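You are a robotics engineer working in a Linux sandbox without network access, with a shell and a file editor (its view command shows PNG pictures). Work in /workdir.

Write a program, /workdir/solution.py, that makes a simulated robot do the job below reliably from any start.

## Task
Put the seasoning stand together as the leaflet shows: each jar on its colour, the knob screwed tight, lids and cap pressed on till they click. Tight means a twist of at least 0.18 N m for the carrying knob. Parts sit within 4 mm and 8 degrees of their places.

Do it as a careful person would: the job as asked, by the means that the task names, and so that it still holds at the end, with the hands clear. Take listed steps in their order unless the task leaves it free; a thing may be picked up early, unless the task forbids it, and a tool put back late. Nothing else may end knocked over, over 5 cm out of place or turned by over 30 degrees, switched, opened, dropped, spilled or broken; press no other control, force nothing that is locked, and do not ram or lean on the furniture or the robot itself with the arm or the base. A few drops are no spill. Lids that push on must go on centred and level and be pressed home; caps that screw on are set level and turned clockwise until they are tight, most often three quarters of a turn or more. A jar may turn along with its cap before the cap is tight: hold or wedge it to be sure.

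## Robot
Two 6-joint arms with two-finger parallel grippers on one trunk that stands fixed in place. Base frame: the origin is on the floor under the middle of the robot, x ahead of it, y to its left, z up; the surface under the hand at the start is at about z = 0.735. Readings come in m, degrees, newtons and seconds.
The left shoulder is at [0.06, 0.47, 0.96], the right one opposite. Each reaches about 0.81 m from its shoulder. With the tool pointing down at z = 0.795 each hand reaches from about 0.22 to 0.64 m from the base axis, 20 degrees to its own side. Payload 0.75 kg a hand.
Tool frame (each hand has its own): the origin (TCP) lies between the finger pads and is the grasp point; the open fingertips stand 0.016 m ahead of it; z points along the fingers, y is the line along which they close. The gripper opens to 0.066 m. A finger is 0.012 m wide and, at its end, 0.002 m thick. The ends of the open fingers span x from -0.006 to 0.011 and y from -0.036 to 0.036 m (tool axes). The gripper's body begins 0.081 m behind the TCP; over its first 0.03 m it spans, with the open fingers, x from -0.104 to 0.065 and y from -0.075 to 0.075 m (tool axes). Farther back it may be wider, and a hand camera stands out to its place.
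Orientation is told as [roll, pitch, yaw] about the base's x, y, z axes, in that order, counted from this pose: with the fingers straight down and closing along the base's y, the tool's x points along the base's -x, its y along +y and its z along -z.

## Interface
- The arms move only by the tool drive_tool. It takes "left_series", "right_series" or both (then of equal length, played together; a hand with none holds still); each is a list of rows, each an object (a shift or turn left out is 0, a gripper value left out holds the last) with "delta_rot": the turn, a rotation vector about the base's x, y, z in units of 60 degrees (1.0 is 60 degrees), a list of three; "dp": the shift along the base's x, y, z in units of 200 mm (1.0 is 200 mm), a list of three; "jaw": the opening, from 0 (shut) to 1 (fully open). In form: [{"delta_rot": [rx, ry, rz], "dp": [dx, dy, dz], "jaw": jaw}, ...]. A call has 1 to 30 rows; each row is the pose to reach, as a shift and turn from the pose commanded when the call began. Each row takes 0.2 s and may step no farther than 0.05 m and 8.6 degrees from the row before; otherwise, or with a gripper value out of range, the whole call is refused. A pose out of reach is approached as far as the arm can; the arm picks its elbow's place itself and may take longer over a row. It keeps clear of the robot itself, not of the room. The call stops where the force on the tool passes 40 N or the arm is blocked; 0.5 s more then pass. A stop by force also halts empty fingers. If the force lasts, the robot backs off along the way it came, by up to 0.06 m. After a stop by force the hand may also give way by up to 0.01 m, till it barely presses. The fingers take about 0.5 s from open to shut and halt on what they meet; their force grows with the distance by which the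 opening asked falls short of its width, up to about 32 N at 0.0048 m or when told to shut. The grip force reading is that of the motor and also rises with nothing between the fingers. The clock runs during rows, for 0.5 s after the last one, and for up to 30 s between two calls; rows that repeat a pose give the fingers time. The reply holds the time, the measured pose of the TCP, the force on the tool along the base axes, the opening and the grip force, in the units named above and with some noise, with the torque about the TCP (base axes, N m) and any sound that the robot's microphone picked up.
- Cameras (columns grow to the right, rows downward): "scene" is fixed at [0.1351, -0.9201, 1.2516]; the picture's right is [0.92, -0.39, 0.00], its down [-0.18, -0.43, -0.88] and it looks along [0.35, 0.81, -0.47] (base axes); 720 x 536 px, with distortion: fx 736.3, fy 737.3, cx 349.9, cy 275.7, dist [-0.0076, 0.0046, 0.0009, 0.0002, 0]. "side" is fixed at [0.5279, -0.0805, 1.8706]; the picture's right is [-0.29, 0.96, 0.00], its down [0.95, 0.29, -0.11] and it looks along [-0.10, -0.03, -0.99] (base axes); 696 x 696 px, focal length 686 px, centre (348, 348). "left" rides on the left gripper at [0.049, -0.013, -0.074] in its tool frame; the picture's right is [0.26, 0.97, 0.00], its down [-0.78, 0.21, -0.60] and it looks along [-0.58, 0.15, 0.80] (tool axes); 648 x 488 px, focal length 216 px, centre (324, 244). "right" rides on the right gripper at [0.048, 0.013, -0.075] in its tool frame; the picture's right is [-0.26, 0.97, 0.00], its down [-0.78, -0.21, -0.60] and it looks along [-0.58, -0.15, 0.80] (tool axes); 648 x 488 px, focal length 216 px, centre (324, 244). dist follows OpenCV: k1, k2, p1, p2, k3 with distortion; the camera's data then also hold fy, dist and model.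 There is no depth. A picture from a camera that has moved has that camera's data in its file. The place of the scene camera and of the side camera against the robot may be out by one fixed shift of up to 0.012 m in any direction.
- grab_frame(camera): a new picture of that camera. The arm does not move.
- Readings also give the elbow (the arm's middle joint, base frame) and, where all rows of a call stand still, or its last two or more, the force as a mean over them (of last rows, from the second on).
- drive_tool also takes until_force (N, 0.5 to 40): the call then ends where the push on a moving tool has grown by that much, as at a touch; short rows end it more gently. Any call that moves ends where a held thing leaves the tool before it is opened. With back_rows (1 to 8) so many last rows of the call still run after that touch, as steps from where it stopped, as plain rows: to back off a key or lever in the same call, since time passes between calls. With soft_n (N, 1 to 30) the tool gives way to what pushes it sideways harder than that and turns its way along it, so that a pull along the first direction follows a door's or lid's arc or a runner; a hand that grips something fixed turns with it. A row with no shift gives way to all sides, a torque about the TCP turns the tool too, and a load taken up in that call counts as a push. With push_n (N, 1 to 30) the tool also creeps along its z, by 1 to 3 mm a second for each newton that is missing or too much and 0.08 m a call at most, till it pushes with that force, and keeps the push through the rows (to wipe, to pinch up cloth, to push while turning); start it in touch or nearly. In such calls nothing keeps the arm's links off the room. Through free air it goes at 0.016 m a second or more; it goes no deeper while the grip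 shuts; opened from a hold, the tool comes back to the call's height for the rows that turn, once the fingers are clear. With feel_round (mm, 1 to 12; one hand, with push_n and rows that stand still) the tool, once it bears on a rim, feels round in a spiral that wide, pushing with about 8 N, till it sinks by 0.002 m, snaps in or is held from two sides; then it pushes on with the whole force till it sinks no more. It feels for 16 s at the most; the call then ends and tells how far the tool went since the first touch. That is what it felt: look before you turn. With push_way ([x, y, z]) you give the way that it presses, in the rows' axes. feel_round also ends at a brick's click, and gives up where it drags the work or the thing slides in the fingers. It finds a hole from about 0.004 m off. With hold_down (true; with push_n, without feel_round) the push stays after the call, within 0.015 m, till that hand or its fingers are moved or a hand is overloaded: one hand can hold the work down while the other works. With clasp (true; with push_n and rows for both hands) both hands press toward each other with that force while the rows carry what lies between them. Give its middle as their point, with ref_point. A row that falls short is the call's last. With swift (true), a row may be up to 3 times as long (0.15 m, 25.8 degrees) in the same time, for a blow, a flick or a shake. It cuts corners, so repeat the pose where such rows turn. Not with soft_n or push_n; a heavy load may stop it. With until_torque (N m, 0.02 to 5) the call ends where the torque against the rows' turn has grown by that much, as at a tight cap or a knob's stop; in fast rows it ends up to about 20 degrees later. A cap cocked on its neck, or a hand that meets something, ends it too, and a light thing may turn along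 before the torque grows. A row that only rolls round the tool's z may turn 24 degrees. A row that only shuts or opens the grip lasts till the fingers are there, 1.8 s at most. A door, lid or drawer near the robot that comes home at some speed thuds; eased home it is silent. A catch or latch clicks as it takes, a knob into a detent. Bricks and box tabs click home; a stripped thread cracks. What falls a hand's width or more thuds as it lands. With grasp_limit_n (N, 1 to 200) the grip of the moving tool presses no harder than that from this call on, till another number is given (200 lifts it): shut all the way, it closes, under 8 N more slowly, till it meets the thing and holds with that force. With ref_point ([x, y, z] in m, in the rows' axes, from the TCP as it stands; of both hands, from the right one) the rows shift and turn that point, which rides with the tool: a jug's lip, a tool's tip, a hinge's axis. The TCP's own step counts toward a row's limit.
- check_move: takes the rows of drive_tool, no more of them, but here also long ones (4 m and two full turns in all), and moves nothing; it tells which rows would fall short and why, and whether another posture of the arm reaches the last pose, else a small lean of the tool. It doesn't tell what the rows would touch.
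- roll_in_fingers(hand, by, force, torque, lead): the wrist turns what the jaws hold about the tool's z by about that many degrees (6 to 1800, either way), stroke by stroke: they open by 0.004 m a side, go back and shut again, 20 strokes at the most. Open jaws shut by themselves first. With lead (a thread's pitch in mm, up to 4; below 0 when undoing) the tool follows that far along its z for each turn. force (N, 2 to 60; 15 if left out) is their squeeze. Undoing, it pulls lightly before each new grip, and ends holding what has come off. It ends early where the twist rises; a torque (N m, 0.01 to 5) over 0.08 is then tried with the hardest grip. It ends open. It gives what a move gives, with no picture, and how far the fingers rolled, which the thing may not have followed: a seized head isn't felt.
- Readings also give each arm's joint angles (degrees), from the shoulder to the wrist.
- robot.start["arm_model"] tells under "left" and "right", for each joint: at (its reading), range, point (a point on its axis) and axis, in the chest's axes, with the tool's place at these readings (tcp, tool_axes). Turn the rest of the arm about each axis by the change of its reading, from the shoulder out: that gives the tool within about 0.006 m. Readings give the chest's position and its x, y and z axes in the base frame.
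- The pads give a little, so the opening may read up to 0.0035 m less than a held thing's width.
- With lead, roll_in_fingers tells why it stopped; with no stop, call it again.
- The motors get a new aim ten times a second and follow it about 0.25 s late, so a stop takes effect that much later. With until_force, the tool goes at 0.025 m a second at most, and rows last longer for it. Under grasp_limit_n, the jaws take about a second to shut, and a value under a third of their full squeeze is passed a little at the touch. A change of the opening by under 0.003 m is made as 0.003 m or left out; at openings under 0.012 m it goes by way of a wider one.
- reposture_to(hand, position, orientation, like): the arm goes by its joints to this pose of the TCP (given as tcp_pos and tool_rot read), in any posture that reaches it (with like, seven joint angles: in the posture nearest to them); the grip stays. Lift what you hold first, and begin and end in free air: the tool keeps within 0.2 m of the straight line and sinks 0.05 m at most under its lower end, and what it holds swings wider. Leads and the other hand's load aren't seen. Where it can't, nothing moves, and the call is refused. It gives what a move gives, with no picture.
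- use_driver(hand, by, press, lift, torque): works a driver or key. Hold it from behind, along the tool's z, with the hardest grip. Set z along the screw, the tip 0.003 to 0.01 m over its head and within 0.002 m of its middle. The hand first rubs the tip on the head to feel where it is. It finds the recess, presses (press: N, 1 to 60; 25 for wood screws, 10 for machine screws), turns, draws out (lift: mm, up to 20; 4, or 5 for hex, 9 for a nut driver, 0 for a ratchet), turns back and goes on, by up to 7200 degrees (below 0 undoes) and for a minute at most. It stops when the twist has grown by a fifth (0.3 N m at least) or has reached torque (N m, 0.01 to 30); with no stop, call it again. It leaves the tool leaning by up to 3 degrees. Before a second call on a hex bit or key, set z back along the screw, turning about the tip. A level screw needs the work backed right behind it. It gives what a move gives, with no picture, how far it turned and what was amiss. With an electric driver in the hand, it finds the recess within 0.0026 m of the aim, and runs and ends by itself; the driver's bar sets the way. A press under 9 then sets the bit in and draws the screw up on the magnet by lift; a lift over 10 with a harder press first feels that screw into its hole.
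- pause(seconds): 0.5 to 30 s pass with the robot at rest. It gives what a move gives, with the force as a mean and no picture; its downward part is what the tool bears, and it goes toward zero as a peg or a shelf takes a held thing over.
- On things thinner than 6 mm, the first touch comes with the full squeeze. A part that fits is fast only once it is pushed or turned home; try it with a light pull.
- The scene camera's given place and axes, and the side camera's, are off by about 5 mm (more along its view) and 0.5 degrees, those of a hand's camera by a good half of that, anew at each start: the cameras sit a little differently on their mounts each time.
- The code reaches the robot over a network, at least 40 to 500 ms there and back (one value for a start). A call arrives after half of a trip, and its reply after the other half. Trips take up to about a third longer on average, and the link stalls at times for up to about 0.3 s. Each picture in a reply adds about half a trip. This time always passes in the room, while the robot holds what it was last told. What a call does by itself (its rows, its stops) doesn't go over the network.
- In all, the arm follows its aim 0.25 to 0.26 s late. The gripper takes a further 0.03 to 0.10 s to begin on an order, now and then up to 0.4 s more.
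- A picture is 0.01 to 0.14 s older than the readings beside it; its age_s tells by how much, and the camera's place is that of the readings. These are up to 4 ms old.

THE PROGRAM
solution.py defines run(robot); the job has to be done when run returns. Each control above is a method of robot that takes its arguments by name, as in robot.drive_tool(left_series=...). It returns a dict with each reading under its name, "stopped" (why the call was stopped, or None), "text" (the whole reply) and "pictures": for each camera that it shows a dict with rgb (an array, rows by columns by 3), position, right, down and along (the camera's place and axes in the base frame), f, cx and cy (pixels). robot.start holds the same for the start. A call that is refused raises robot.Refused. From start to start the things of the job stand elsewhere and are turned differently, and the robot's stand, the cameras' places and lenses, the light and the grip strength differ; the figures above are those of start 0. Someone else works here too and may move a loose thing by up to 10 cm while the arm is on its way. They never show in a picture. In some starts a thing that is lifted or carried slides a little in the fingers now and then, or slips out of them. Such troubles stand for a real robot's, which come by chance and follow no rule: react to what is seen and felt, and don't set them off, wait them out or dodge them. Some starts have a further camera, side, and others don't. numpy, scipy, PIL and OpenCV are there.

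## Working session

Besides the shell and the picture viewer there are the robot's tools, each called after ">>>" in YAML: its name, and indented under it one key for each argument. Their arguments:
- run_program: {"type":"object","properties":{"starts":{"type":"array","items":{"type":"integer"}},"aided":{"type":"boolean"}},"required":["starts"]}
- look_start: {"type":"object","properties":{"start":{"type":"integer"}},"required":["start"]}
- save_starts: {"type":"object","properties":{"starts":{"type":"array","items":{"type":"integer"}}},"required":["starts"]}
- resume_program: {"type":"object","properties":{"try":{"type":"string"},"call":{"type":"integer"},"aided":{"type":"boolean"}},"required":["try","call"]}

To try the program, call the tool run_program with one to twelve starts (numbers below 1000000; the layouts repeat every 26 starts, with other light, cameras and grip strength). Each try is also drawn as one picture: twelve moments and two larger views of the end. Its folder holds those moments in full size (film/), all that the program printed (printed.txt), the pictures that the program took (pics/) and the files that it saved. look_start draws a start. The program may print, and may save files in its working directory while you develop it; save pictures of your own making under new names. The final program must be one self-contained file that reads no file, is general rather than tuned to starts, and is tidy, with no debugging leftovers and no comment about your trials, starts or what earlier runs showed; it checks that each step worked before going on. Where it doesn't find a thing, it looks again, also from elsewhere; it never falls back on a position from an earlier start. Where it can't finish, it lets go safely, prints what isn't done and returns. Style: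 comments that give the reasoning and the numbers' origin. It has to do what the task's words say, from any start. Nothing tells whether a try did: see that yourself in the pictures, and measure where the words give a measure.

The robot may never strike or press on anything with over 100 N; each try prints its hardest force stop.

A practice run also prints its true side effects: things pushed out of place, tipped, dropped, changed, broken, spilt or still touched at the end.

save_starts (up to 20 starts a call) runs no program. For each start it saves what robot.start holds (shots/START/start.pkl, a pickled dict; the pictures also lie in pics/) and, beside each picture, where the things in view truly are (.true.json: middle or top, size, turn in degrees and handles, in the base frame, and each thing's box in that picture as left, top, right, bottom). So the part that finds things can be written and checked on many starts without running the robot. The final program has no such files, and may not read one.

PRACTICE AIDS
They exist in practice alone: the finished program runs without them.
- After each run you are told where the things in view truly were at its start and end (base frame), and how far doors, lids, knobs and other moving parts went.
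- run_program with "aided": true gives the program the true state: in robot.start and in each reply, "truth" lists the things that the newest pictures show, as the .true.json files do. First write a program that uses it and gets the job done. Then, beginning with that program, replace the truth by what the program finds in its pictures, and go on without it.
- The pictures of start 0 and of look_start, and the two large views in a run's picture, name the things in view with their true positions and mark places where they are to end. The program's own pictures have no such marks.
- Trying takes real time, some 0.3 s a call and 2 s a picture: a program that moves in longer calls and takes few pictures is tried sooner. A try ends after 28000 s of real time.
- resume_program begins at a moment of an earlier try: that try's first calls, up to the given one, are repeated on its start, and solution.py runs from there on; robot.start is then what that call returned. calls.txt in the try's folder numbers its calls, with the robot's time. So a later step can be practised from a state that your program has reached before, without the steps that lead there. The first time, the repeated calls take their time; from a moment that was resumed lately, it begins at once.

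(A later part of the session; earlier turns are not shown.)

```bash
cd /workdir; cat src/d_arm.py src/e_world.py
```

```text
# ---------------------------------------------------------------- the arms
# Link lengths follow from robot.start["arm_model"]. Joint angles are counted alike for both arms:
# the tool's axes are Rz(q1) Ry(q2 + q3) Rz(q4) Ry(q5) Rz(q6).

SHOULDERS = {"left": np.array([0.06, 0.47, 0.96]), "right": np.array([0.06, -0.47, 0.96])}
UPPER_ARM, CRANK, FOREARM, HAND = 0.30594, np.arctan2(0.06, 0.3), 0.3, 0.1997
# Inside the joints' ranges, short of the straight elbow and the straight wrist, where small
# shifts of the tool take large turns of the joints.
LOWEST = np.array([-150, -95, 20, -82, 7, -162]) * DEG
HIGHEST = np.array([150, 69, 148, 82, 121, 162]) * DEG
# A joint that sticks breaks away only for a step of this size; sliding, it lands about this far off.
LEAST_STEP = np.array([0.18, 0.12, 0.2, 0.1, 0.1, 0.15]) * DEG
LANDING = np.array([0.09, 0.15, 0.2, 0.0, 0.0, 0.0]) * DEG
GIVE = 1 / np.array([120, 245, 280, 57, 100, 15])  # how far each joint yields, in rad per N m
FINGERS_DOWN = np.diag([-1.0, 1, -1])
FULLY_OPEN = 0.066


def links(side, q):
    """The tool's pose, and a point on each joint's axis and its direction; q may be a stack."""
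    waist = rot_z(q[..., 0])
    fore = waist @ rot_y(q[..., 1] + q[..., 2])
    rolled = fore @ rot_z(q[..., 3])
    tool = rolled @ rot_y(q[..., 4]) @ rot_z(q[..., 5])
    elbow = SHOULDERS[side] + UPPER_ARM * (waist @ rot_y(q[..., 1] + CRANK))[..., 2]
    wrist, shoulder = elbow + FOREARM * fore[..., 2], SHOULDERS[side] + 0 * elbow
    return (frame(tool, wrist + HAND * tool[..., 2]), np.stack([shoulder, shoulder, elbow, wrist, wrist, wrist], -2),
            np.stack([waist[..., 2], waist[..., 1], waist[..., 1], fore[..., 2], rolled[..., 1], tool[..., 2]], -2))


def forward(side, q):
    return links(side, q)[0]


def jacobian(side, q):
    tool, points, axes = links(side, q)
    return np.c_[np.cross(axes, tool[:3, 3] - points), axes].T


def backward(side, poses):
    """The joint angles (elbow up) for a pose or a stack of them; the elbow is straight where it is too far."""
    way = poses[..., :3, 3] - HAND * poses[..., :3, 2] - SHOULDERS[side]
    cosine = (((way ** 2).sum(-1) - UPPER_ARM ** 2 - FOREARM ** 2) / (2 * UPPER_ARM * FOREARM)).clip(-1, 1)
    bend, waist = np.arccos(cosine), np.arctan2(way[..., 1], way[..., 0])
    lean = (np.arctan2(np.hypot(way[..., 0], way[..., 1]), way[..., 2])
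            - np.arctan2(FOREARM * np.sin(bend), UPPER_ARM + FOREARM * cosine))
    m = np.swapaxes(rot_z(waist) @ rot_y(lean + bend), -1, -2) @ poses[..., :3, :3]
    return np.stack([waist, lean - CRANK, bend + CRANK, np.arctan2(m[..., 1, 2], m[..., 0, 2]),
                     np.arccos(m[..., 2, 2].clip(-1, 1)), np.arctan2(m[..., 2, 1], -m[..., 2, 0])], -1)


def leeway(q):
    """How far the joint nearest to its limit is from it."""
    return np.minimum(q - LOWEST, HIGHEST - q).min(-1)


def off_trunk(side, q):
    """How far the hand stays from the trunk's top front edge, which the robot won't let it touch."""
    balls = np.vstack([BODY, [(0, y, z, 22) for y in (-40, 40) for z in (-15, -55)]]) * MM
    beyond = apply(forward(side, q), balls[:, :3])[..., ::2] - [0.175, 0.825]
    return (np.linalg.norm(beyond.clip(0), axis=-1) + beyond.max(-1).clip(None, 0) - balls[:, 3]).min(-1)


def pointing(position, bearing, tilt, roll=0.0):
    """A tool pose with the fingers tilted from straight down toward a bearing."""
    return frame(rot_z(bearing) @ rot_y(np.pi - tilt) @ rot_z(roll), position)


class Drive:
    """The pose that an arm is commanded to, and how far its joints stay behind that (a Kalman filter).

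    Rows count from the commanded pose, which the readings don't tell. So that is estimated too, along
    with the load, each joint's sag per metre of lever, a remainder, and its friction as a multiple of the usual.
    """
    POSE, LOAD, REST = slice(0, 6), 6, np.arange(13, 19)

    def __init__(self, side, q):
        self.side = side
        self.state = np.r_[np.zeros(7), np.array([0, 2.5, 1.5, 0.3, 0.8, 0]) * DEG, np.zeros(6), np.ones(6)]
        self.cov = np.diag(np.r_[np.zeros(7), [0.7 * DEG] * 6, [0.15 * DEG] * 6, [0.2] * 6] ** 2)
        self.restart(q)

    def slack(self, q):
        """How far friction makes a sliding joint trail its aim as a rule; at the shoulder it grows with the reach."""
        reach = np.linalg.norm((forward(self.side, q)[:3, 3] - SHOULDERS[self.side])[:2])
        return np.array([0.26, 0.1 + 1.4 * reach, 0.38, 0.05, 0.07, 0.19]) * DEG

    def rates(self, q, ways):
        lever = jacobian(self.side, q)[2]
        return np.c_[np.zeros((6, 6)), GIVE * lever, np.diag(lever), np.eye(6), np.diag(ways * self.slack(q))]

    def lead(self, q, ways=0):
        """How far ahead to aim joints that slide these ways (+1, -1, or 0 to stay)."""
        return self.rates(q, ways) @ self.state

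    def by_pose(self, q):
        """How the joints turn for a shift along the base's axes and a turn about the tool's."""
        axes = np.eye(6)
        axes[3:, 3:] = forward(self.side, q)[:3, :3]
        return np.linalg.solve(jacobian(self.side, q), axes)

    def restart(self, q):
        """After a stop the robot holds on where it is, with an aim anywhere within the joints' play."""
        self.pose = forward(self.side, q + self.lead(q))
        root = np.linalg.inv(self.by_pose(q)) * np.array([0.5, 0.8, 0.6, 1.2, 0.8, 1.2]) * DEG
        self.cov[self.POSE], self.cov[:, self.POSE] = 0, 0
        self.cov[self.POSE, self.POSE] = root @ root.T

    def weigh(self, newtons):
        self.cov[self.LOAD], self.cov[:, self.LOAD] = 0, 0
        self.state[self.LOAD], self.cov[self.LOAD, self.LOAD] = newtons, newtons ** 2

    def learn(self, q, moved, ways):
        """Take in where the joints landed in free air. One that stuck has more friction than it was given."""
        slid = np.abs(moved) > 0.07 * DEG
        ways = np.where(slid & ((ways == 0) | (np.abs(moved).max() < 2 * DEG)), np.sign(moved), ways)
        self.cov[self.REST, self.REST] += (0.005 * np.linalg.norm(moved) + 0.02 * DEG) ** 2
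        rates = self.rates(q, ways)
        surprise = backward(self.side, self.pose) - q + 0.15 * DEG * ways * ~slid * (LANDING > 0) - rates @ self.state
        rates[:, self.POSE] = -self.by_pose(q)
        link = self.cov @ rates.T
        scatter = rates @ link + np.diag((0.2 * DEG + (ways == 0) * self.slack(q)) ** 2)
        if surprise @ np.linalg.solve(scatter, surprise) > 50:  # something is in the way
            self.cov[self.POSE, self.POSE] += spread(1 * MM, 0.3 * DEG)
            return
        gain = link @ np.linalg.inv(scatter)
        step = gain @ surprise
        self.cov = self.cov - gain @ link.T
        self.cov = (self.cov + self.cov.T) / 2
        self.pose = frame(self.pose[:3, :3] @ turn(step[3:6]), self.pose[:3, 3] + step[:3])
        self.state[6:] += step[6:]


class Arm:
    """One arm: its readings, its aim, and how its true pose differs from the readings."""
    # The errors: joint offsets, joint gains, sag of three joints, a part that changes with the
    # posture, the shoulder's shift and turn, and the tool's shift.
    DOUBT = np.r_[[3.5 * DEG] * 6, [0.012] * 6, [0.7 * DEG] * 3, [0.25 * DEG] * 6, [4 * MM] * 3, [0.4 * DEG] * 3,
                  [2 * MM] * 3]
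    LOCAL = slice(15, 21)

    def __init__(self, robot, side):
        self.robot, self.side = robot, side
        self.errors, self.clicks = np.zeros(len(self.DOUBT)), 0
        self.read(robot.start)
        self.drive, self.opening, self.held, self.looked_from = Drive(side, self.q), FULLY_OPEN, None, self.q

    def read(self, reply):
        side = self.side
        rot = Rotation.from_euler("xyz", reply[side + "_tool_rot"], degrees=True).as_matrix() @ FINGERS_DOWN
        q = np.array(reply[side + "_joint angles"])[[0, 1, 3, 4, 5, 6]] * DEG
        self.q = q * [-1, 1, 1, -1, 1, -1] if side == "left" else q
        self.refine(frame(rot, reply[side + "_tcp_pos"]), 0.06 * DEG)
        self.width, self.force = reply[side + "_gripper_width"], np.array(reply[side + "_wrist_force"])
        self.reply = reply
        self.clicks += any(sound in str(reply.get("heard")) for sound in ("snap", "click"))

    def refine(self, pose, turn_doubt):
        """Joint readings are good to 0.05 degrees only; the tool's pose, good to 0.15 mm, sharpens them."""
        rates = jacobian(self.side, self.q) * 0.05 * DEG
        gain = rates.T @ np.linalg.inv(rates @ rates.T + spread(0.15 * MM, turn_doubt))
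        self.q = self.q + 0.05 * DEG * gain @ difference(pose, forward(self.side, self.q))

    @staticmethod
    def joint_terms(q):
        """How each of the first 21 errors turns each joint."""
        terms, joints = np.zeros(q.shape + (21,)), np.arange(6)
        terms[..., joints, joints] = terms[..., joints, joints + 15] = 1
        terms[..., joints, joints + 6] = q - [0, 0.4, 1, 0, 1.2, 0]
        terms[..., [1, 2, 4], [12, 13, 14]] = np.sin(np.cumsum(q[..., [1, 2, 4]], -1) + [CRANK, 0, 0])
        return terms

    def true_pose(self, q=None):
        q = self.q if q is None else q
        return (nudge(self.errors[21:27], SHOULDERS[self.side])
                @ forward(self.side, q + self.joint_terms(q) @ self.errors[:21]) @ shift(*self.errors[27:]))

    def true_rates(self, pivot):
        """How each error shifts and turns the tool, told about a pivot."""
        terms, pose = self.joint_terms(self.q), self.true_pose()
        by_joints = jacobian(self.side, self.q + terms @ self.errors[:21]) @ terms
        return np.c_[carry(pose[:3, 3], pivot) @ by_joints, carry(SHOULDERS[self.side], pivot),
                     np.vstack([pose[:3, :3], np.zeros((3, 3))])]

    def joints_for(self, poses):
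        """The readings at which the tool truly has a pose, or each of a stack of poses."""
        q = backward(self.side, inverse(nudge(self.errors[21:27], SHOULDERS[self.side])) @ poses
                     @ shift(*-self.errors[27:]))
        read = q
        for _ in range(3):
            read = q - self.joint_terms(read) @ self.errors[:21]
        return read

    def send(self, aims, **options):
        """Send the motors through a list of poses. Gives why the robot stopped, or None."""
        poses = [self.drive.pose]
        for aim in aims:  # a row may be 50 mm and 8.6 degrees long
            start, step = poses[-1], difference(aim, poses[-1])
            count = int(max(np.linalg.norm(step[:3]) / (48 * MM), np.linalg.norm(step[3:]) / (8.3 * DEG))) + 1
            poses += [nudge(step * k / count, start[:3, 3]) @ start for k in range(1, count + 1)]
        for first in range(0, len(poses) - 1, 30):
            part = poses[first + 1:first + 31]
            steps = [difference(pose, poses[first]) for pose in part]
            rows = [{"dp": (step[:3] / 0.2).tolist(), "delta_rot": (step[3:] / (60 * DEG)).tolist(),
                     "jaw": float(self.opening / FULLY_OPEN)} for step in steps]
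            self.read(self.robot.drive_tool(**{self.side + "_series": rows}, **options))
            self.drive.pose = part[-1]
            if self.reply["stopped"] or "out of reach" in self.reply["text"]:
                self.drive.restart(self.q)
                return self.reply["stopped"] or "out of reach"
        return None

    def follow(self, path, touching=False, **options):
        """Take the joints through a list of postures, each aimed ahead by its sag and, if it is to move, its friction."""
        was, turned_at, ways, aims = self.q, self.q, np.zeros(6), []
        for q in path:
            gone = q - turned_at
            fresh = (np.abs(gone) > 0.6 * LEAST_STEP) | (gone * ways > 0)
            ways, turned_at = np.where(fresh, np.sign(gone), ways), np.where(fresh, q, turned_at)
            aims.append(turned_at + self.drive.lead(q, ways))
        stopped = self.send(forward(self.side, np.array(aims)), **options)
        if not stopped and not touching:
            self.drive.learn(self.q, self.q - was, ways)
        return stopped

    def yielding(self, q, point, force):
        """How far past a posture the joints have to aim to bring a force to bear at a point of the tool frame.

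        Simply aiming the tool deeper would push sideways too, for the arm is much softer in some directions.
        """
        tool = forward(self.side, q)
        return GIVE * ((carry(tool[:3, 3], apply(tool, point)) @ jacobian(self.side, q))[:3].T @ force)

    def push(self, q, point, force, rows=3):
        past = self.yielding(q, point, force)
        aim = q + self.drive.lead(q, np.tanh(past / (0.2 * DEG))) + past
        return self.send(forward(self.side, np.linspace(backward(self.side, self.drive.pose), aim, rows + 1)[1:]))

    def grip(self, opening, **options):
        self.opening = float(np.clip(opening, 0, FULLY_OPEN))
        return self.send([self.drive.pose] * 2, **options)


# ---------------------------------------------------------------- what the robot knows

class Thing:
    """A part. Its pose is told in the base frame, or in the tool frame while a hand holds it."""

    def __init__(self, name, kind, slot):
        self.name, self.kind, self.slot = name, kind, slot
        self.place, self.holder, self.mouths = None, None, ()
        self.fast, self.alarms = False, 0  # clicked home or screwed tight; how often it seemed to have been moved

    @property
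    def pose(self):
        return self.holder.true_pose() @ self.place if self.holder else self.place

    @property
    def middle(self):
        return apply(self.pose, self.kind.middle)

    def seen(self):
        pose = self.pose
        return [(shape, pose) for shape in self.kind.seen]


class World:
    """One Kalman filter over both arms' errors and every part's pose, fed by the hand cameras.

    A part's error is a shift of its middle and a turn, along its own axes.
    """

    def __init__(self, robot):
        self.robot, self.rng = robot, np.random.default_rng(0)
        self.arms = [Arm(robot, side) for side in ("left", "right")]
        self.left, self.right = self.arms
        size = len(Arm.DOUBT)
        self.left.slot, self.right.slot = np.arange(size), np.arange(size) + size
        self.cov, self.things = np.diag(np.tile(Arm.DOUBT ** 2, 2)), []
        self.bench, self.base, self.plate = self.add("bench", BENCH), self.add("base", BASE), self.add("plate", PLATE)
        self.stand = [self.base]  # what has been put together so far
        for arm in self.arms:
            self.seat_camera(arm, View(robot.start["pictures"][arm.side]))

    def add(self, name, kind):
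        self.things.append(Thing(name, kind, np.arange(6) + len(self.cov)))
        self.cov = np.pad(self.cov, (0, 6))
        return self.things[-1]

    def other(self, arm):
        return self.left if arm is self.right else self.right

    def known(self):
        return [thing for thing in self.things if thing.place is not None]

    def seat_camera(self, arm, view):
        """The camera sits a few mm off its given place on the hand; the fingers in its picture tell where."""
        view.pose = arm.given_mount = inverse(forward(arm.side, arm.q)) @ view.pose
        fingers = [(finger_edges(arm.width), np.eye(4))]
        for shifts in (3.5 * MM, 1 * MM):
            found = fit(view, fingers, [], spread(shifts, 0.2 * DEG), view.eye, self.rng)
            view.pose = inverse(found.motion) @ view.pose
        arm.mount = view.pose

    def tie(self, thing, rates):
        """Let a part's error be this mix of all errors, told about its middle along the base's axes."""
        rows = np.kron(np.eye(2), thing.pose[:3, :3]).T @ rates
        self.cov[thing.slot] = rows @ self.cov
        self.cov[:, thing.slot] = self.cov @ rows.T

    def put(self, thing, pose, cov, on=None):
        """Start afresh with a pose, known against the bench or another part to within cov."""
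        thing.holder, thing.place = None, pose
        self.tie(thing, self.rates(on or self.bench, thing.middle))
        self.doubt(thing, cov)

    def hand_over(self, thing, pose, arm):
        """From now on a part rides with an arm."""
        rates = self.rates(thing, thing.middle)
        rates[:, arm.slot] -= arm.true_rates(thing.middle)
        thing.holder, thing.place = arm, inverse(arm.true_pose()) @ pose
        self.tie(thing, rates)

    def doubt(self, thing, cov):
        axes = np.kron(np.eye(2), thing.pose[:3, :3])
        self.cov[np.ix_(thing.slot, thing.slot)] += axes.T @ cov @ axes

    def jostle(self, amount, angle=None):
        """The base lies loose on the mat: a touch may have slid or turned it, with all that is on it."""
        common = np.zeros((len(self.cov), 6))
        for thing in self.stand:
            common[thing.slot] = np.linalg.inv(self.rates(thing, self.base.middle)[:, thing.slot])
        self.cov += common @ spread([amount, amount, 0], [0, 0, angle or amount / 0.1]) @ common.T

    def loosen(self, thing, amount):
        """Allow for a part having moved by about so much, in the ways that it can."""
        if thing.holder:  # it swings most easily about the line along which the fingers close
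            tool = thing.holder.true_pose()
            rates = carry(apply(tool, GRIP_POINT), thing.middle)
            cov = spread([amount, amount / 3, amount], np.array([1, 3, 1]) * DEG * amount / MM, tool[:3, :3])
            self.doubt(thing, rates @ cov @ rates.T)
        elif thing is self.base:
            self.jostle(amount)
        elif thing is self.plate:
            self.doubt(thing, spread(np.array([1, 1, 0.3]) * amount, np.array([0.1, 0.1, 0.5]) * DEG * amount / MM))
        else:
            self.doubt(thing, spread(amount, 1.3 * DEG * amount / MM))

    def rates(self, thing, pivot):
        """How the errors shift and turn a part about a pivot."""
        rates = np.zeros((6, len(self.cov)))
        rates[:, thing.slot] = carry(thing.middle, pivot) @ np.kron(np.eye(2), thing.pose[:3, :3])
        if thing.holder:
            rates[:, thing.holder.slot] = thing.holder.true_rates(pivot)
        return rates

    def update(self, rates, weight, pull):
        """Take in a measurement of rates @ errors, given as its weight and its weighted value."""
        link = self.cov @ rates.T
        damp = np.linalg.inv(np.eye(len(weight)) + weight @ rates @ link)
        step = link @ damp @ pull
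        self.cov = self.cov - link @ damp @ weight @ link.T
        self.cov = (self.cov + self.cov.T) / 2
        for arm in self.arms:
            arm.errors = arm.errors + step[arm.slot]
        for thing in self.known():
            motion = nudge(step[thing.slot], thing.kind.middle)
            thing.place, axes = thing.place @ motion, np.kron(np.eye(2), motion[:3, :3])
            self.cov[thing.slot] = axes.T @ self.cov[thing.slot]  # the errors are told along the part's new axes
            self.cov[:, thing.slot] = self.cov[:, thing.slot] @ axes

    def age(self, arm):
        """The part of the joints' errors that goes with the posture fades as the arm moves on."""
        kept = np.exp(-0.5 * (np.linalg.norm(arm.q - arm.looked_from) / (20 * DEG)) ** 2) * 0.99
        local = arm.slot[Arm.LOCAL]
        self.cov[local] *= kept
        self.cov[:, local] *= kept
        self.cov[local, local] += (1 - kept ** 2) * Arm.DOUBT[Arm.LOCAL] ** 2
        arm.errors[Arm.LOCAL] *= kept
        arm.looked_from = arm.q

    def picture(self, arm):
        view = View(self.robot.grab_frame(camera=arm.side)["pictures"][arm.side])
        arm.refine(view.pose @ inverse(arm.given_mount), 0.02 * DEG)
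        self.age(arm)
        view.arm, view.pose = arm, arm.true_pose() @ arm.mount
        view.fingers = [(hull, inverse(arm.mount)) for hull in finger_hulls(arm.width)]
        return view

    def covers(self, view, thing, along=()):
        """The camera's own fingers and the other parts, as far as they may stand in front of a part."""
        found = view.covers()
        way = thing.middle - view.eye
        for other in self.known():
            to = other.middle - view.eye
            aside = np.linalg.norm(to - way * np.clip(to @ way / (way @ way), 0, 1))
            if other is not thing and other not in along and aside < other.kind.reach + thing.kind.reach:
                found += other.seen()
        return found

    def against(self, view, thing, pivot):
        """How the errors move a part against a camera."""
        rates = self.rates(thing, pivot)
        rates[:, view.arm.slot] -= view.arm.true_rates(pivot)
        return rates

    def accept(self, view, found, rates, floor):
        """Take in a fit; however many edges it rests on, it counts as no surer than floor."""
        soften = np.linalg.inv(np.eye(6) + found.weight @ floor)
        self.update(rates, soften @ found.weight, soften @ found.pull)
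        view.pose = view.arm.true_pose() @ view.arm.mount

    def measure(self, view, thing, bold=True, along=()):
        """Fit the edges of a part, and of those that go along with it, and take the fit in if half of them are there.

        It may have slid, been pushed or been moved. So wider fits are tried too, and win if they are clearly better.
        """
        pivot = view.eye if thing is self.bench else thing.middle
        rates, covers = self.against(view, thing, pivot), self.covers(view, thing, along)
        solids = [solid for part in (thing, *along) for solid in part.seen()]
        floor = spread(0.7 * MM if along else 0.15 * MM, 0.3 * DEG if along or thing not in self.things[:3] else 0.08 * DEG)
        before, options = self.cov, []
        for amount, price in ((0, 0), (2 * MM, 0.06), (6 * MM, 0.13)):
            self.cov = before.copy()
            self.loosen(thing, amount)
            found = fit(view, solids, covers, 1.5 * rates @ self.cov @ rates.T + floor, pivot, self.rng)
            options.append((found.share - price, amount, found, self.cov))
            if not bold or found.count < 25 or max(options)[0] > 0.8 - 2 * price:
                break
        worth, amount, found, cov = max(options)
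        self.cov = cov if worth >= 0.5 else before
        if worth >= 0.5:
            self.accept(view, found, rates, floor)
        return found._replace(share=worth)

    def find_camera(self, view, marks):
        """A camera that may be far off would lock on to wrong edges of a single thing: fit all the marks as one.

        One fit reaches 45 pixels, some 50 mm. So it is begun from many guesses, till one is clearly right.
        """
        rates, floor = self.against(view, self.bench, view.eye), spread(2 * MM, 0.4 * DEG)
        cov = 1.5 * rates @ self.cov @ rates.T
        if np.trace(cov[3:, 3:]) < (1.5 * DEG) ** 2 and np.trace(cov[:3, :3]) < (10 * MM) ** 2:
            return True
        solids, fits = [solid for thing in marks for solid in thing.seen()], []
        for start in self.rng.multivariate_normal(np.zeros(6), cov, 40, method="eigh"):
            fits.append(fit(view, solids, view.covers(), cov + floor, view.eye, self.rng, start * (len(fits) > 1)))
            found = max(fits, key=lambda found: found.share * min(found.count, 200))
            if len(fits) >= 8 and found.share > 0.8:
                break
        if found.share > 0.65:
            self.accept(view, found, rates, floor)
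        return found.share > 0.65

    def look(self, arm, *things):
        """Take a picture, place the camera by the big flat things, and measure these parts. Gives the picture.

        Once the plate is on, too little shows of the base to tell how far it has slid. So the stand is fitted whole first.
        """
        view = self.picture(arm)
        marks = [thing for thing in (self.base, self.plate, self.bench) if not thing.holder]
        view.placed, view.fits = self.find_camera(view, marks), {}
        if self.plate in self.stand and view.placed:
            along = [part for part in self.stand[1:] if part.kind is not SPOON]
            view.fits[self.base] = self.measure(view, self.base, self.base in things, along)
        for thing in dict.fromkeys([*(marks if view.placed else ()), *things]):
            view.fits.setdefault(thing, self.measure(view, thing, thing in things and thing not in view.fits))
        return view
```

```bash
cd /workdir; cat src/f_plan.py src/g_grip.py
```

```text
# ---------------------------------------------------------------- keeping clear and choosing grips

FAR = 30 * MM  # clearances are told up to this
OVER_ALL = MAT_TOP + 100 * MM  # higher than any loose part, wherever someone may have put it


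def distance_to(kind, pose, points):
    """How far points are from a part."""
    local, found = apply(inverse(pose), points), np.full(len(points), 1.0)
    for shape, (low, high) in zip(kind.solid, kind.boxes):
        near = np.flatnonzero(((local > low - 2 * FAR) & (local < high + 2 * FAR)).all(1))
        if len(near):
            found[near] = np.minimum(found[near], shape.distance(local[near]))
    return found


def clearance(world, poses, balls, skip=()):
    """For each of a stack of poses, how far the balls that ride with it stay from the table and the parts."""
    points = apply(poses, balls[:, :3])
    flat = points.reshape(-1, 3)
    found = flat[:, 2] - TABLE_TOP
    low, high = flat.min(0) - 2 * FAR, flat.max(0) + 2 * FAR
    for thing in world.known():
        middle = thing.middle
        if thing not in skip and np.linalg.norm(middle - middle.clip(low, high)) < thing.kind.reach:
            found = np.minimum(found, distance_to(thing.kind, thing.pose, flat))
    return np.minimum((found.reshape(points.shape[:-1]) - balls[:, 3]).min(-1), FAR)


def load_balls(thing, place):
    points = apply(place, thing.kind.skin)
    return np.c_[points, np.zeros(len(points))]


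def timed(side, corners, pace=30 * MM):
    """Rows along straight stretches between postures, starting and ending gently."""
    fine = np.vstack([np.linspace(a, b, 25)[:-1] for a, b in zip(corners, corners[1:])] + [corners[-1]])
    poses = forward(side, fine)
    turns = Rotation.from_matrix(poses[1:, :3, :3] @ np.swapaxes(poses[:-1, :3, :3], 1, 2)).magnitude()
    # A row may turn by 8.6 degrees; 6.5 leaves room for the lead that friction takes.
    steps = np.maximum(np.linalg.norm(np.diff(poses[:, :3, 3], axis=0), axis=1) / pace, turns / (6.5 * DEG))
    run = np.r_[0, np.cumsum(steps + 1e-9)]
    count = int(np.ceil(run[-1] + 1.2))
    speeds = np.minimum(np.minimum(np.arange(count), np.arange(count)[::-1]) * 0.6 + 0.4, 1)
    marks = np.cumsum(speeds) / speeds.sum() * run[-1]
    return np.array([np.interp(marks, run, joint) for joint in fine.T]).T


def raised(arm, q, height):
    """A posture swung up about the shoulder till the tool is at that height; it never runs out of reach."""
    q = q.copy()
    for _ in range(3):
        position = arm.true_pose(q)[:3, 3]
        swung = max(height - position[2], 0) / np.linalg.norm((position - SHOULDERS[arm.side])[:2])
        q[1] -= swung
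        q[4] = min(q[4] + swung * np.cos(q[3]), HIGHEST[4])
    return q


def route(world, arm, goal):
    """The corners of the lowest way to a posture that keeps the hand and its load clear of everything."""
    balls = hand_balls(max(arm.width, arm.opening))
    if arm.held:
        balls = np.vstack([balls, load_balls(arm.held, arm.held.place)])
    ends = arm.true_pose(np.array([arm.q, goal]))
    tight, options, lowest = clearance(world, ends, balls, [arm.held]), [], ends[:, 2, 3].min()
    if np.linalg.norm(ends[0, :2, 3] - ends[1, :2, 3]) > 60 * MM:
        lowest = max(lowest, OVER_ALL + (ends[:, None, 2, 3] - apply(ends, balls[:, :3])[..., 2] + balls[:, 3]).max())
    for rise in np.array([0, 15, 40, 70, 100, 140, 180]) * MM:
        corners = [arm.q, *(raised(arm, q, lowest + rise) for q in (arm.q, goal)), goal]
        path = timed(arm.side, corners, 12 * MM)
        poses = arm.true_pose(path)
        # The arm trails its aim by up to 15 mm on the way; near the ends it is slow and may come nearer.
        wanted = np.minimum(20 * MM, (tight + 0.25 * np.linalg.norm(poses[:, None, :3, 3] - ends[:, :3, 3], axis=2)).min(1))
        short = (wanted - np.minimum(clearance(world, poses, balls, [arm.held]), off_trunk(arm.side, path) + 5 * MM)).max()
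        if short < 1.5 * MM:
            return corners
        options.append((short, rise, corners))
    return min(options, key=lambda option: option[:2])[2]


def travel(world, arm, pose):
    """Go to a true pose through free air."""
    return arm.follow(timed(arm.side, route(world, arm, arm.joints_for(pose))))


def glide(arm, *corners, pace=8 * MM, **options):
    """Go through true poses in straight lines."""
    poses = [arm.true_pose()]
    for corner in corners:
        start, step = poses[-1], difference(corner, poses[-1])
        count = int(max(np.linalg.norm(step[:3]) / pace, np.linalg.norm(step[3:]) / (4 * DEG))) + 1
        poses += [nudge(step * k / count, start[:3, 3]) @ start for k in range(1, count + 1)]
    return arm.follow(arm.joints_for(np.array(poses[1:])), **options)


def miss_at(arm, pose, point):
    """How a point of the tool frame, and the tool's axes, are off from where a true pose would have them."""
    now = arm.true_pose()
    return np.r_[apply(pose, point) - apply(now, point), difference(pose, now)[3:]]


def inch(arm, pose, point, within, pace=6 * MM, **options):
    """One small move that brings a point of the tool frame to its place, as near as friction lets it.

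    The three big joints move in jumps, so they stay put where the wrist can make up for them.
    """
    scale, now = np.r_[np.ones(3) * within, [1.0 * DEG] * 3], arm.true_pose()
    miss = miss_at(arm, pose, point) / scale
    rates = carry(now[:3, 3], apply(now, point)) @ jacobian(arm.side, arm.q) / scale[:, None]
    choices = []
    for used in itertools.product((0, 1), repeat=3):
        free = np.r_[used, 1, 1, 1]
        step = np.linalg.lstsq(rates * free, miss, rcond=1e-6)[0] * free
        if (np.abs(step) >= LEAST_STEP * free)[:3].all():
            choices.append((((miss - rates @ step) ** 2).sum() + ((rates * LANDING * free) ** 2).sum(), used, step))
    step = min(choices)[2]
    step = step * min(1, 10 * DEG / (np.abs(step).max() + 1e-9))  # the rates hold for small steps only
    if leeway(arm.q + step) < min(leeway(arm.q), -4 * DEG):
        return "out of reach"
    count = int(max(np.linalg.norm(miss[:3] * scale[:3]) / pace, np.abs(step).max() / (3 * DEG))) + 1
    return arm.follow([arm.q + step * k / count for k in range(1, count + 1)], **options)


def settle(arm, pose, point=GRIP_POINT, within=1.2 * MM, tries=6, **options):
    """Creep up on a pose till a point of the tool frame is within so much (x, y, z) of its place."""
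    for left in range(tries, -1, -1):
        miss = miss_at(arm, pose, point)
        if (np.abs(miss[:3]) < within).all() and np.linalg.norm(miss[3:]) < 1.6 * DEG:
            return True
        if not left or inch(arm, pose, point, within, **options):
            return False


# ---------------------------------------------------------------- choosing grips
# Neither arm reaches everything, and parts may lie on their side. So a part may have to be set down
# on the way, and taken again differently or by the other hand.

# The tool's pose in the part's frame, the width between the fingers, and what speaks against it.
Grip = namedtuple("Grip", "pose width cost")
HOVER = 10 * MM
NO_WAY = 100  # the cost of what can't be done; it grows on with how much is missing


class Mouth(namedtuple("Mouth", "on point play")):
    """An opening on a thing that a part's foot has to find, and the play round the foot in it (mm)."""

    @property
    def place(self):
        return apply(self.on.pose, np.array(self.point) * MM)


class Spot:
    """A pose on another thing, the mouths that a part's foot passes on its way there, and how far it may fall."""

    def __init__(self, on, offset, mouths=(), fall=0.0):
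        self.on, self.offset, self.mouths, self.fall = on, offset, mouths, fall

    @property
    def seat(self):
        return self.on.pose @ self.offset

    @property
    def pose(self):
        return shift(0, 0, self.fall) @ self.seat

    @property
    def lift(self):
        """How far the part has to rise to be free."""
        return max([mouth.place[2] - self.pose[2, 3] for mouth in self.mouths] + [15 * MM]) + HOVER

    @property
    def snaps(self):
        return self.on.kind in (JAR, POT)

    def distance(self, thing):
        return np.linalg.norm(thing.pose[:3, 3] - self.seat[:3, 3])

    def holds(self, thing):
        """Whether a part is fast here, or sits here with a little to spare of the 4 mm and 8 degrees allowed."""
        if thing.fast or self.snaps:
            return thing.fast
        axes = (0, 2) if thing.kind in (PLATE, SPOON) else (2,)  # a round part may be spun any way
        return self.distance(thing) < 3.8 * MM and all(angle_between(thing.pose[:3, k], self.seat[:3, k]) < 6.5 * DEG for k in axes)


def stand_off(tools, share=1.0):
    """The way from a grip to where the hand is free: half of it back along the fingers, half straight up."""
    return shift(0, 0, max(share - 0.5, 0) * 50 * MM) @ tools @ shift(0, 0, -min(share, 0.5) * 46 * MM)


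def grips_of(kind, places, pitches=(*range(-70, -40, 4), *range(-35, 36, 7), *range(42, 71, 4))):
    """Grips at (point, bearing of the pitch, width, cost), at each pitch at which the hand clears the part."""
    found = []
    for point, bearing, width, cost in places:
        for pitch in pitches:
            pose = pointing(np.array(point) * MM, bearing * DEG, pitch * DEG) @ shift(*-GRIP_POINT)
            balls = hand_balls((width + 6) * MM)
            if all((distance_to(kind, np.eye(4), apply(stand_off(pose, share), balls[:, :3])) - balls[:, 3]).min() > 0.5 * MM
                   for share in (0, 0.75)):
                # A camera that looks down a tall part's axis sees neither its foot nor how it leans.
                aside = np.linalg.norm(apply(pose, [49 * MM, 0, -74 * MM])[:2]) / MM
                blind = kind.height / (20 * MM) * np.exp(-(aside / (width / 2 + 8)) ** 6)
                found.append(Grip(pose, width * MM, cost + blind + (pitch / 90) ** 2))
    return found


def on_axis(*places):
    return [((0, 0, height), 0, width, cost) for height, width, cost in places]


ACROSS = (-114, -102, -90, -78, 78, 90, 102, 114)  # pitches that can't stand a lying part up, but can lay it elsewhere
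GRIPS = {
    SPACER: grips_of(SPACER, on_axis((19, 22, 0))) + grips_of(SPACER, on_axis((15, 22, 0)), ACROSS),
    KNOB: grips_of(KNOB, on_axis((79, 33.6, 0), (50, 15.6, 0.2)), range(-110, 111, 10)),
    JAR: grips_of(JAR, on_axis((58, 50, 0), (42, 50, 0.1), (65, 50, 0.3))) + grips_of(JAR, on_axis((33, 50, 0)), ACROSS),
    LID: grips_of(LID, on_axis((19.5, 14.2, 0))),
    POT: grips_of(POT, on_axis((55, 25.5, 0), (61, 25.5, 0.3), (66, 23, 1.5))) + grips_of(POT, on_axis((35, 25.5, 0)), ACROSS),
    # At the very end of the arm's reach, the fingertips alone gain about 10 mm on the cap.
    CAP: grips_of(CAP, on_axis((12.5, 30, 0))) + grips_of(CAP, on_axis((9, 30, 0)), ACROSS)
    + grips_of(CAP, [((-3.5, 0, 16), 0, 30, 5)], range(44, 55, 2)),
    # A spoon is taken under its bowl, which passes edge-on between the fingers, or a little askew. If it has fallen, its
    # bowl lies flat; then it is taken farther from the bowl, and above its axis so that the fingertips clear the table.
    SPOON: grips_of(SPOON, [((0, 0, 63), bearing + skew, 12, abs(skew) / 30) for bearing in (90, 270)
                            for skew in (-15, 0, 15)], range(-27, 55, 9))
    + [grip for bearing, way in ((0, 1), (180, -1))
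       for grip in grips_of(SPOON, [((-4.5, 0, z), bearing, 12, 2) for z in (40, 55)], way * np.arange(38, 63, 6))],
    # The plate is taken between a jar's hole and its end: from that far out it can be turned finely on the stud.
    # If it has fallen flat on the mat, only the very fingertips can take it.
    PLATE: grips_of(PLATE, [((x, y, z), bearing, 42.5, cost) for x in (-35, 35) for y in (-103.7, 103.7)
                            for bearing in (0, 180) for z, cost in ((4, 0), (8, 5))], range(-45, 46, 5)),
}


def spins_of(kind, count=24):
    """The ways in which a part can be spun about its axis and be the same."""
    return frame(rot_z(np.arange(1 if kind in (PLATE, SPOON) else count) * 2 * np.pi / count))


def squared(kind, pose):
    """A round part's pose, spun about its axis so that one of its grips closes level."""
    if kind in (PLATE, SPOON):
        return pose
    axis = pose[:3, 2]
    across = unit(np.cross(axis, UP if abs(axis[2]) < 0.995 else [1, 0, 0]))
    return frame(np.array([np.cross(across, axis), across, axis]).T, pose[:3, 3])


def posture_costs(arm, tools, lift):
    """What speaks against the arm taking each pose, lifting from it and backing off."""
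    q = arm.joints_for(np.stack([tools, shift(0, 0, lift) @ tools, stand_off(tools, 0.5)]))
    room = np.minimum(leeway(q).min(0), (off_trunk(arm.side, q[0]) - 15 * MM) * DEG / (3 * MM))
    bend = (q[..., 2] - CRANK).min(0).clip(DEG)
    tilt = np.arccos(-tools[..., 2, 2].clip(-1, 1))
    # A nearly straight elbow or wrist magnifies the motors' tremor.
    cost = ((tilt / (60 * DEG)) ** 2 + (22 * DEG / bend) ** 2 + (9 * DEG / q[..., 4].min(0).clip(DEG)) ** 2
            + 0.3 * (q[0, ..., 5] / (90 * DEG)) ** 2 + 0.3 * (q[0, ..., 3] / (45 * DEG)) ** 2
            + 1.5 * np.exp(-room.clip(0) / (4 * DEG)))
    return np.where(room > 0, cost, NO_WAY - 10 * room / DEG)


def crowding(world, thing, tools, width, spot):
    """What the neighbours have against each tool pose, and the opening that suits it best."""
    stations = np.stack([stand_off(tools, share) for share in (0, 0.25, 0.5, 1)], 1)
    lifted = frame(pos=np.outer([0.4, 1], [0, 0, spot.lift])) @ tools[:, None]
    loaded = clearance(world, lifted, hand_balls(width), [thing]).min(1)
    costs, openings = [], np.minimum(width + np.array([16, 9]) * MM, FULLY_OPEN)
    for opening, narrow in zip(openings, (0, 0.25)):
        room = np.minimum(clearance(world, stations, hand_balls(opening), [thing]).min(1), loaded)
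        costs.append(np.where(room > 1 * MM, narrow + (4.5 * MM / room.clip(1 * MM)) ** 2, NO_WAY - 10 * room / MM))
    return np.min(costs, 0), openings[np.argmin(costs, 0)]


def best_hold(world, thing, arm, grip, spot, spins=24):
    """The cost of a grip at a spot, with the tool's pose in the part's frame and the opening."""
    poses = spins_of(thing.kind, spins) @ grip.pose
    costs = posture_costs(arm, spot.pose @ poses, spot.lift)
    order, best = np.argsort(costs), (np.inf, poses[0], FULLY_OPEN)
    for batch in np.split(order, [3, 9, 24]):
        if len(batch) and costs[batch[0]] < best[0] - 0.2:
            more, openings = crowding(world, thing, spot.pose @ poses[batch], grip.width, spot)
            k = np.argmin(costs[batch] + more)
            best = min(best, (costs[batch[k]] + more[k], poses[batch[k]], openings[k]), key=lambda hold: hold[0])
    return best


def plan_move(world, thing, goal, barred=(), limit=0.8 * NO_WAY):
    """The cheapest chain of up to three moves to the goal, at a cost within the limit; grips that have failed are dearer.

    Gives the first move (arm, grip, opening, where to) and the chain's cost. The neighbours are costly to
    check, so that is done only for the chain that seems best, till the best is one that has been checked.
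    """
    choices = [(arm, grip) for arm in world.arms for grip in GRIPS[thing.kind]]
    tools = spins_of(thing.kind) @ np.array([grip.pose for grip in GRIPS[thing.kind]])[:, None]
    own = np.array([grip.cost + 1.5 + 3 * barred.count((arm, id(grip))) for arm, grip in choices])
    spots, holds = [Spot(thing, inverse(thing.pose) @ squared(thing.kind, thing.pose), thing.mouths), goal], {}
    costs = np.zeros((0, len(choices)))
    for lap in range(2):
        costs = np.vstack([costs] + [np.concatenate([posture_costs(arm, spot.pose @ tools, spot.lift).min(1)
                                                     for arm in world.arms]) for spot in spots[len(costs):]])
        while True:
            edges = (costs[:, None] + costs[None] + own).min(2)
            np.fill_diagonal(edges, 0)
            chains = edges[0][:, None] + edges + edges[:, 1]
            a, b = np.unravel_index(chains.argmin(), chains.shape)
            chain = list(dict.fromkeys([0, a, b, 1]))
            moves = [(i, j, np.argmin(costs[i] + costs[j] + own)) for i, j in zip(chain, chain[1:])]
            unchecked = [(k, g) for i, j, g in moves for k in (i, j) if (k, g) not in holds]
            if not unchecked or chains[a, b] > limit:
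                break
            for k, g in unchecked:
                holds[k, g] = best_hold(world, thing, *choices[g], spots[k])
                costs[k, g] = holds[k, g][0]
        if chains[a, b] < 4.5 or lap:
            break
        spots += stop_overs(world, thing, thing.pose[2, 2] < 0.5)
    if chains[a, b] > limit:
        return Move(*[None] * 5, 2 * NO_WAY)
    (_, j, g), (arm, grip) = moves[0], choices[moves[0][2]]
    return Move(arm, grip, inverse(thing.pose) @ spots[0].pose @ holds[0, g][1], holds[0, g][2], spots[j], chains[a, b])


Move = namedtuple("Move", "arm grip tool opening to cost")


def stand_hole(world, at, plays, spin=np.eye(4)):
    """A place in the stand: through the plate, into the base."""
    return Spot(world.base, shift(*np.r_[at, FLOOR] * MM) @ spin,
                (Mouth(world.plate, (*at, 5), plays[0]), Mouth(world.base, (*at, BASE_TOP), plays[1])), 3 * MM)


def spoon_hole(world, jar, spin=np.eye(4)):
    return stand_hole(world, SPOON_HOLES[jar], (1.6, 0.7), spin)


def collar(world, at, spin=np.eye(4)):
    return Spot(world.bench, shift(*np.r_[at, 0] * MM) @ spin, (Mouth(world.bench, (*at, 15.5), 1.0),), 3 * MM)


def spoon_rests(world, thing):
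    """A spoon can't stand by itself. On its way it stays in an empty collar, or in a near hole of the stand."""
    spots = [collar(world, at, spin) for at in COLLARS for spin in spins_of(POT)]
    if world.plate in world.stand:
        spots += [spoon_hole(world, jar, frame(rot_z(angle * DEG)))
                  for jar in ("sugar jar", "chilli jar") for angle in (-20, 0, 20)]
    taken = np.array([other.pose[:2, 3] for other in world.known() if other is not thing])
    return [spot for spot in spots if np.linalg.norm(taken - spot.pose[:2, 3], axis=1).min() > 20 * MM]


def parking_spots(world, thing, rots):
    """Free places on the bare table between the robot and the mat, for a part turned in any of these ways."""
    found, others = [], [other for other in world.known() if other is not thing]
    for x, y, rot in itertools.product((0.29, 0.335), np.arange(-0.24, 0.25, 0.06), rots):
        points = apply(frame(rot), thing.kind.skin - thing.kind.middle)
        pose = frame(rot, [x, y, TABLE_TOP - points[:, 2].min()]) @ shift(*-thing.kind.middle)
        if min(distance_to(other.kind, other.pose, apply(pose, thing.kind.skin)).min() for other in others) > 20 * MM:
            found.append(Spot(world.bench, inverse(world.bench.pose) @ squared(thing.kind, pose)))
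    return found


def stop_overs(world, thing, lying):
    """Where a part can be set down on its way: upright, or, if it may lie, also on its side and turned any way."""
    if thing is world.plate:
        return [Spot(world.bench, shift(*np.array(RAILS) * MM))]
    spots = spoon_rests(world, thing) if thing.kind is SPOON else parking_spots(world, thing, [np.eye(3)])
    if lying:
        spots += parking_spots(world, thing, rot_z(np.arange(0, 360, 45) * DEG) @ rot_y(np.pi / 2))
    return spots
```

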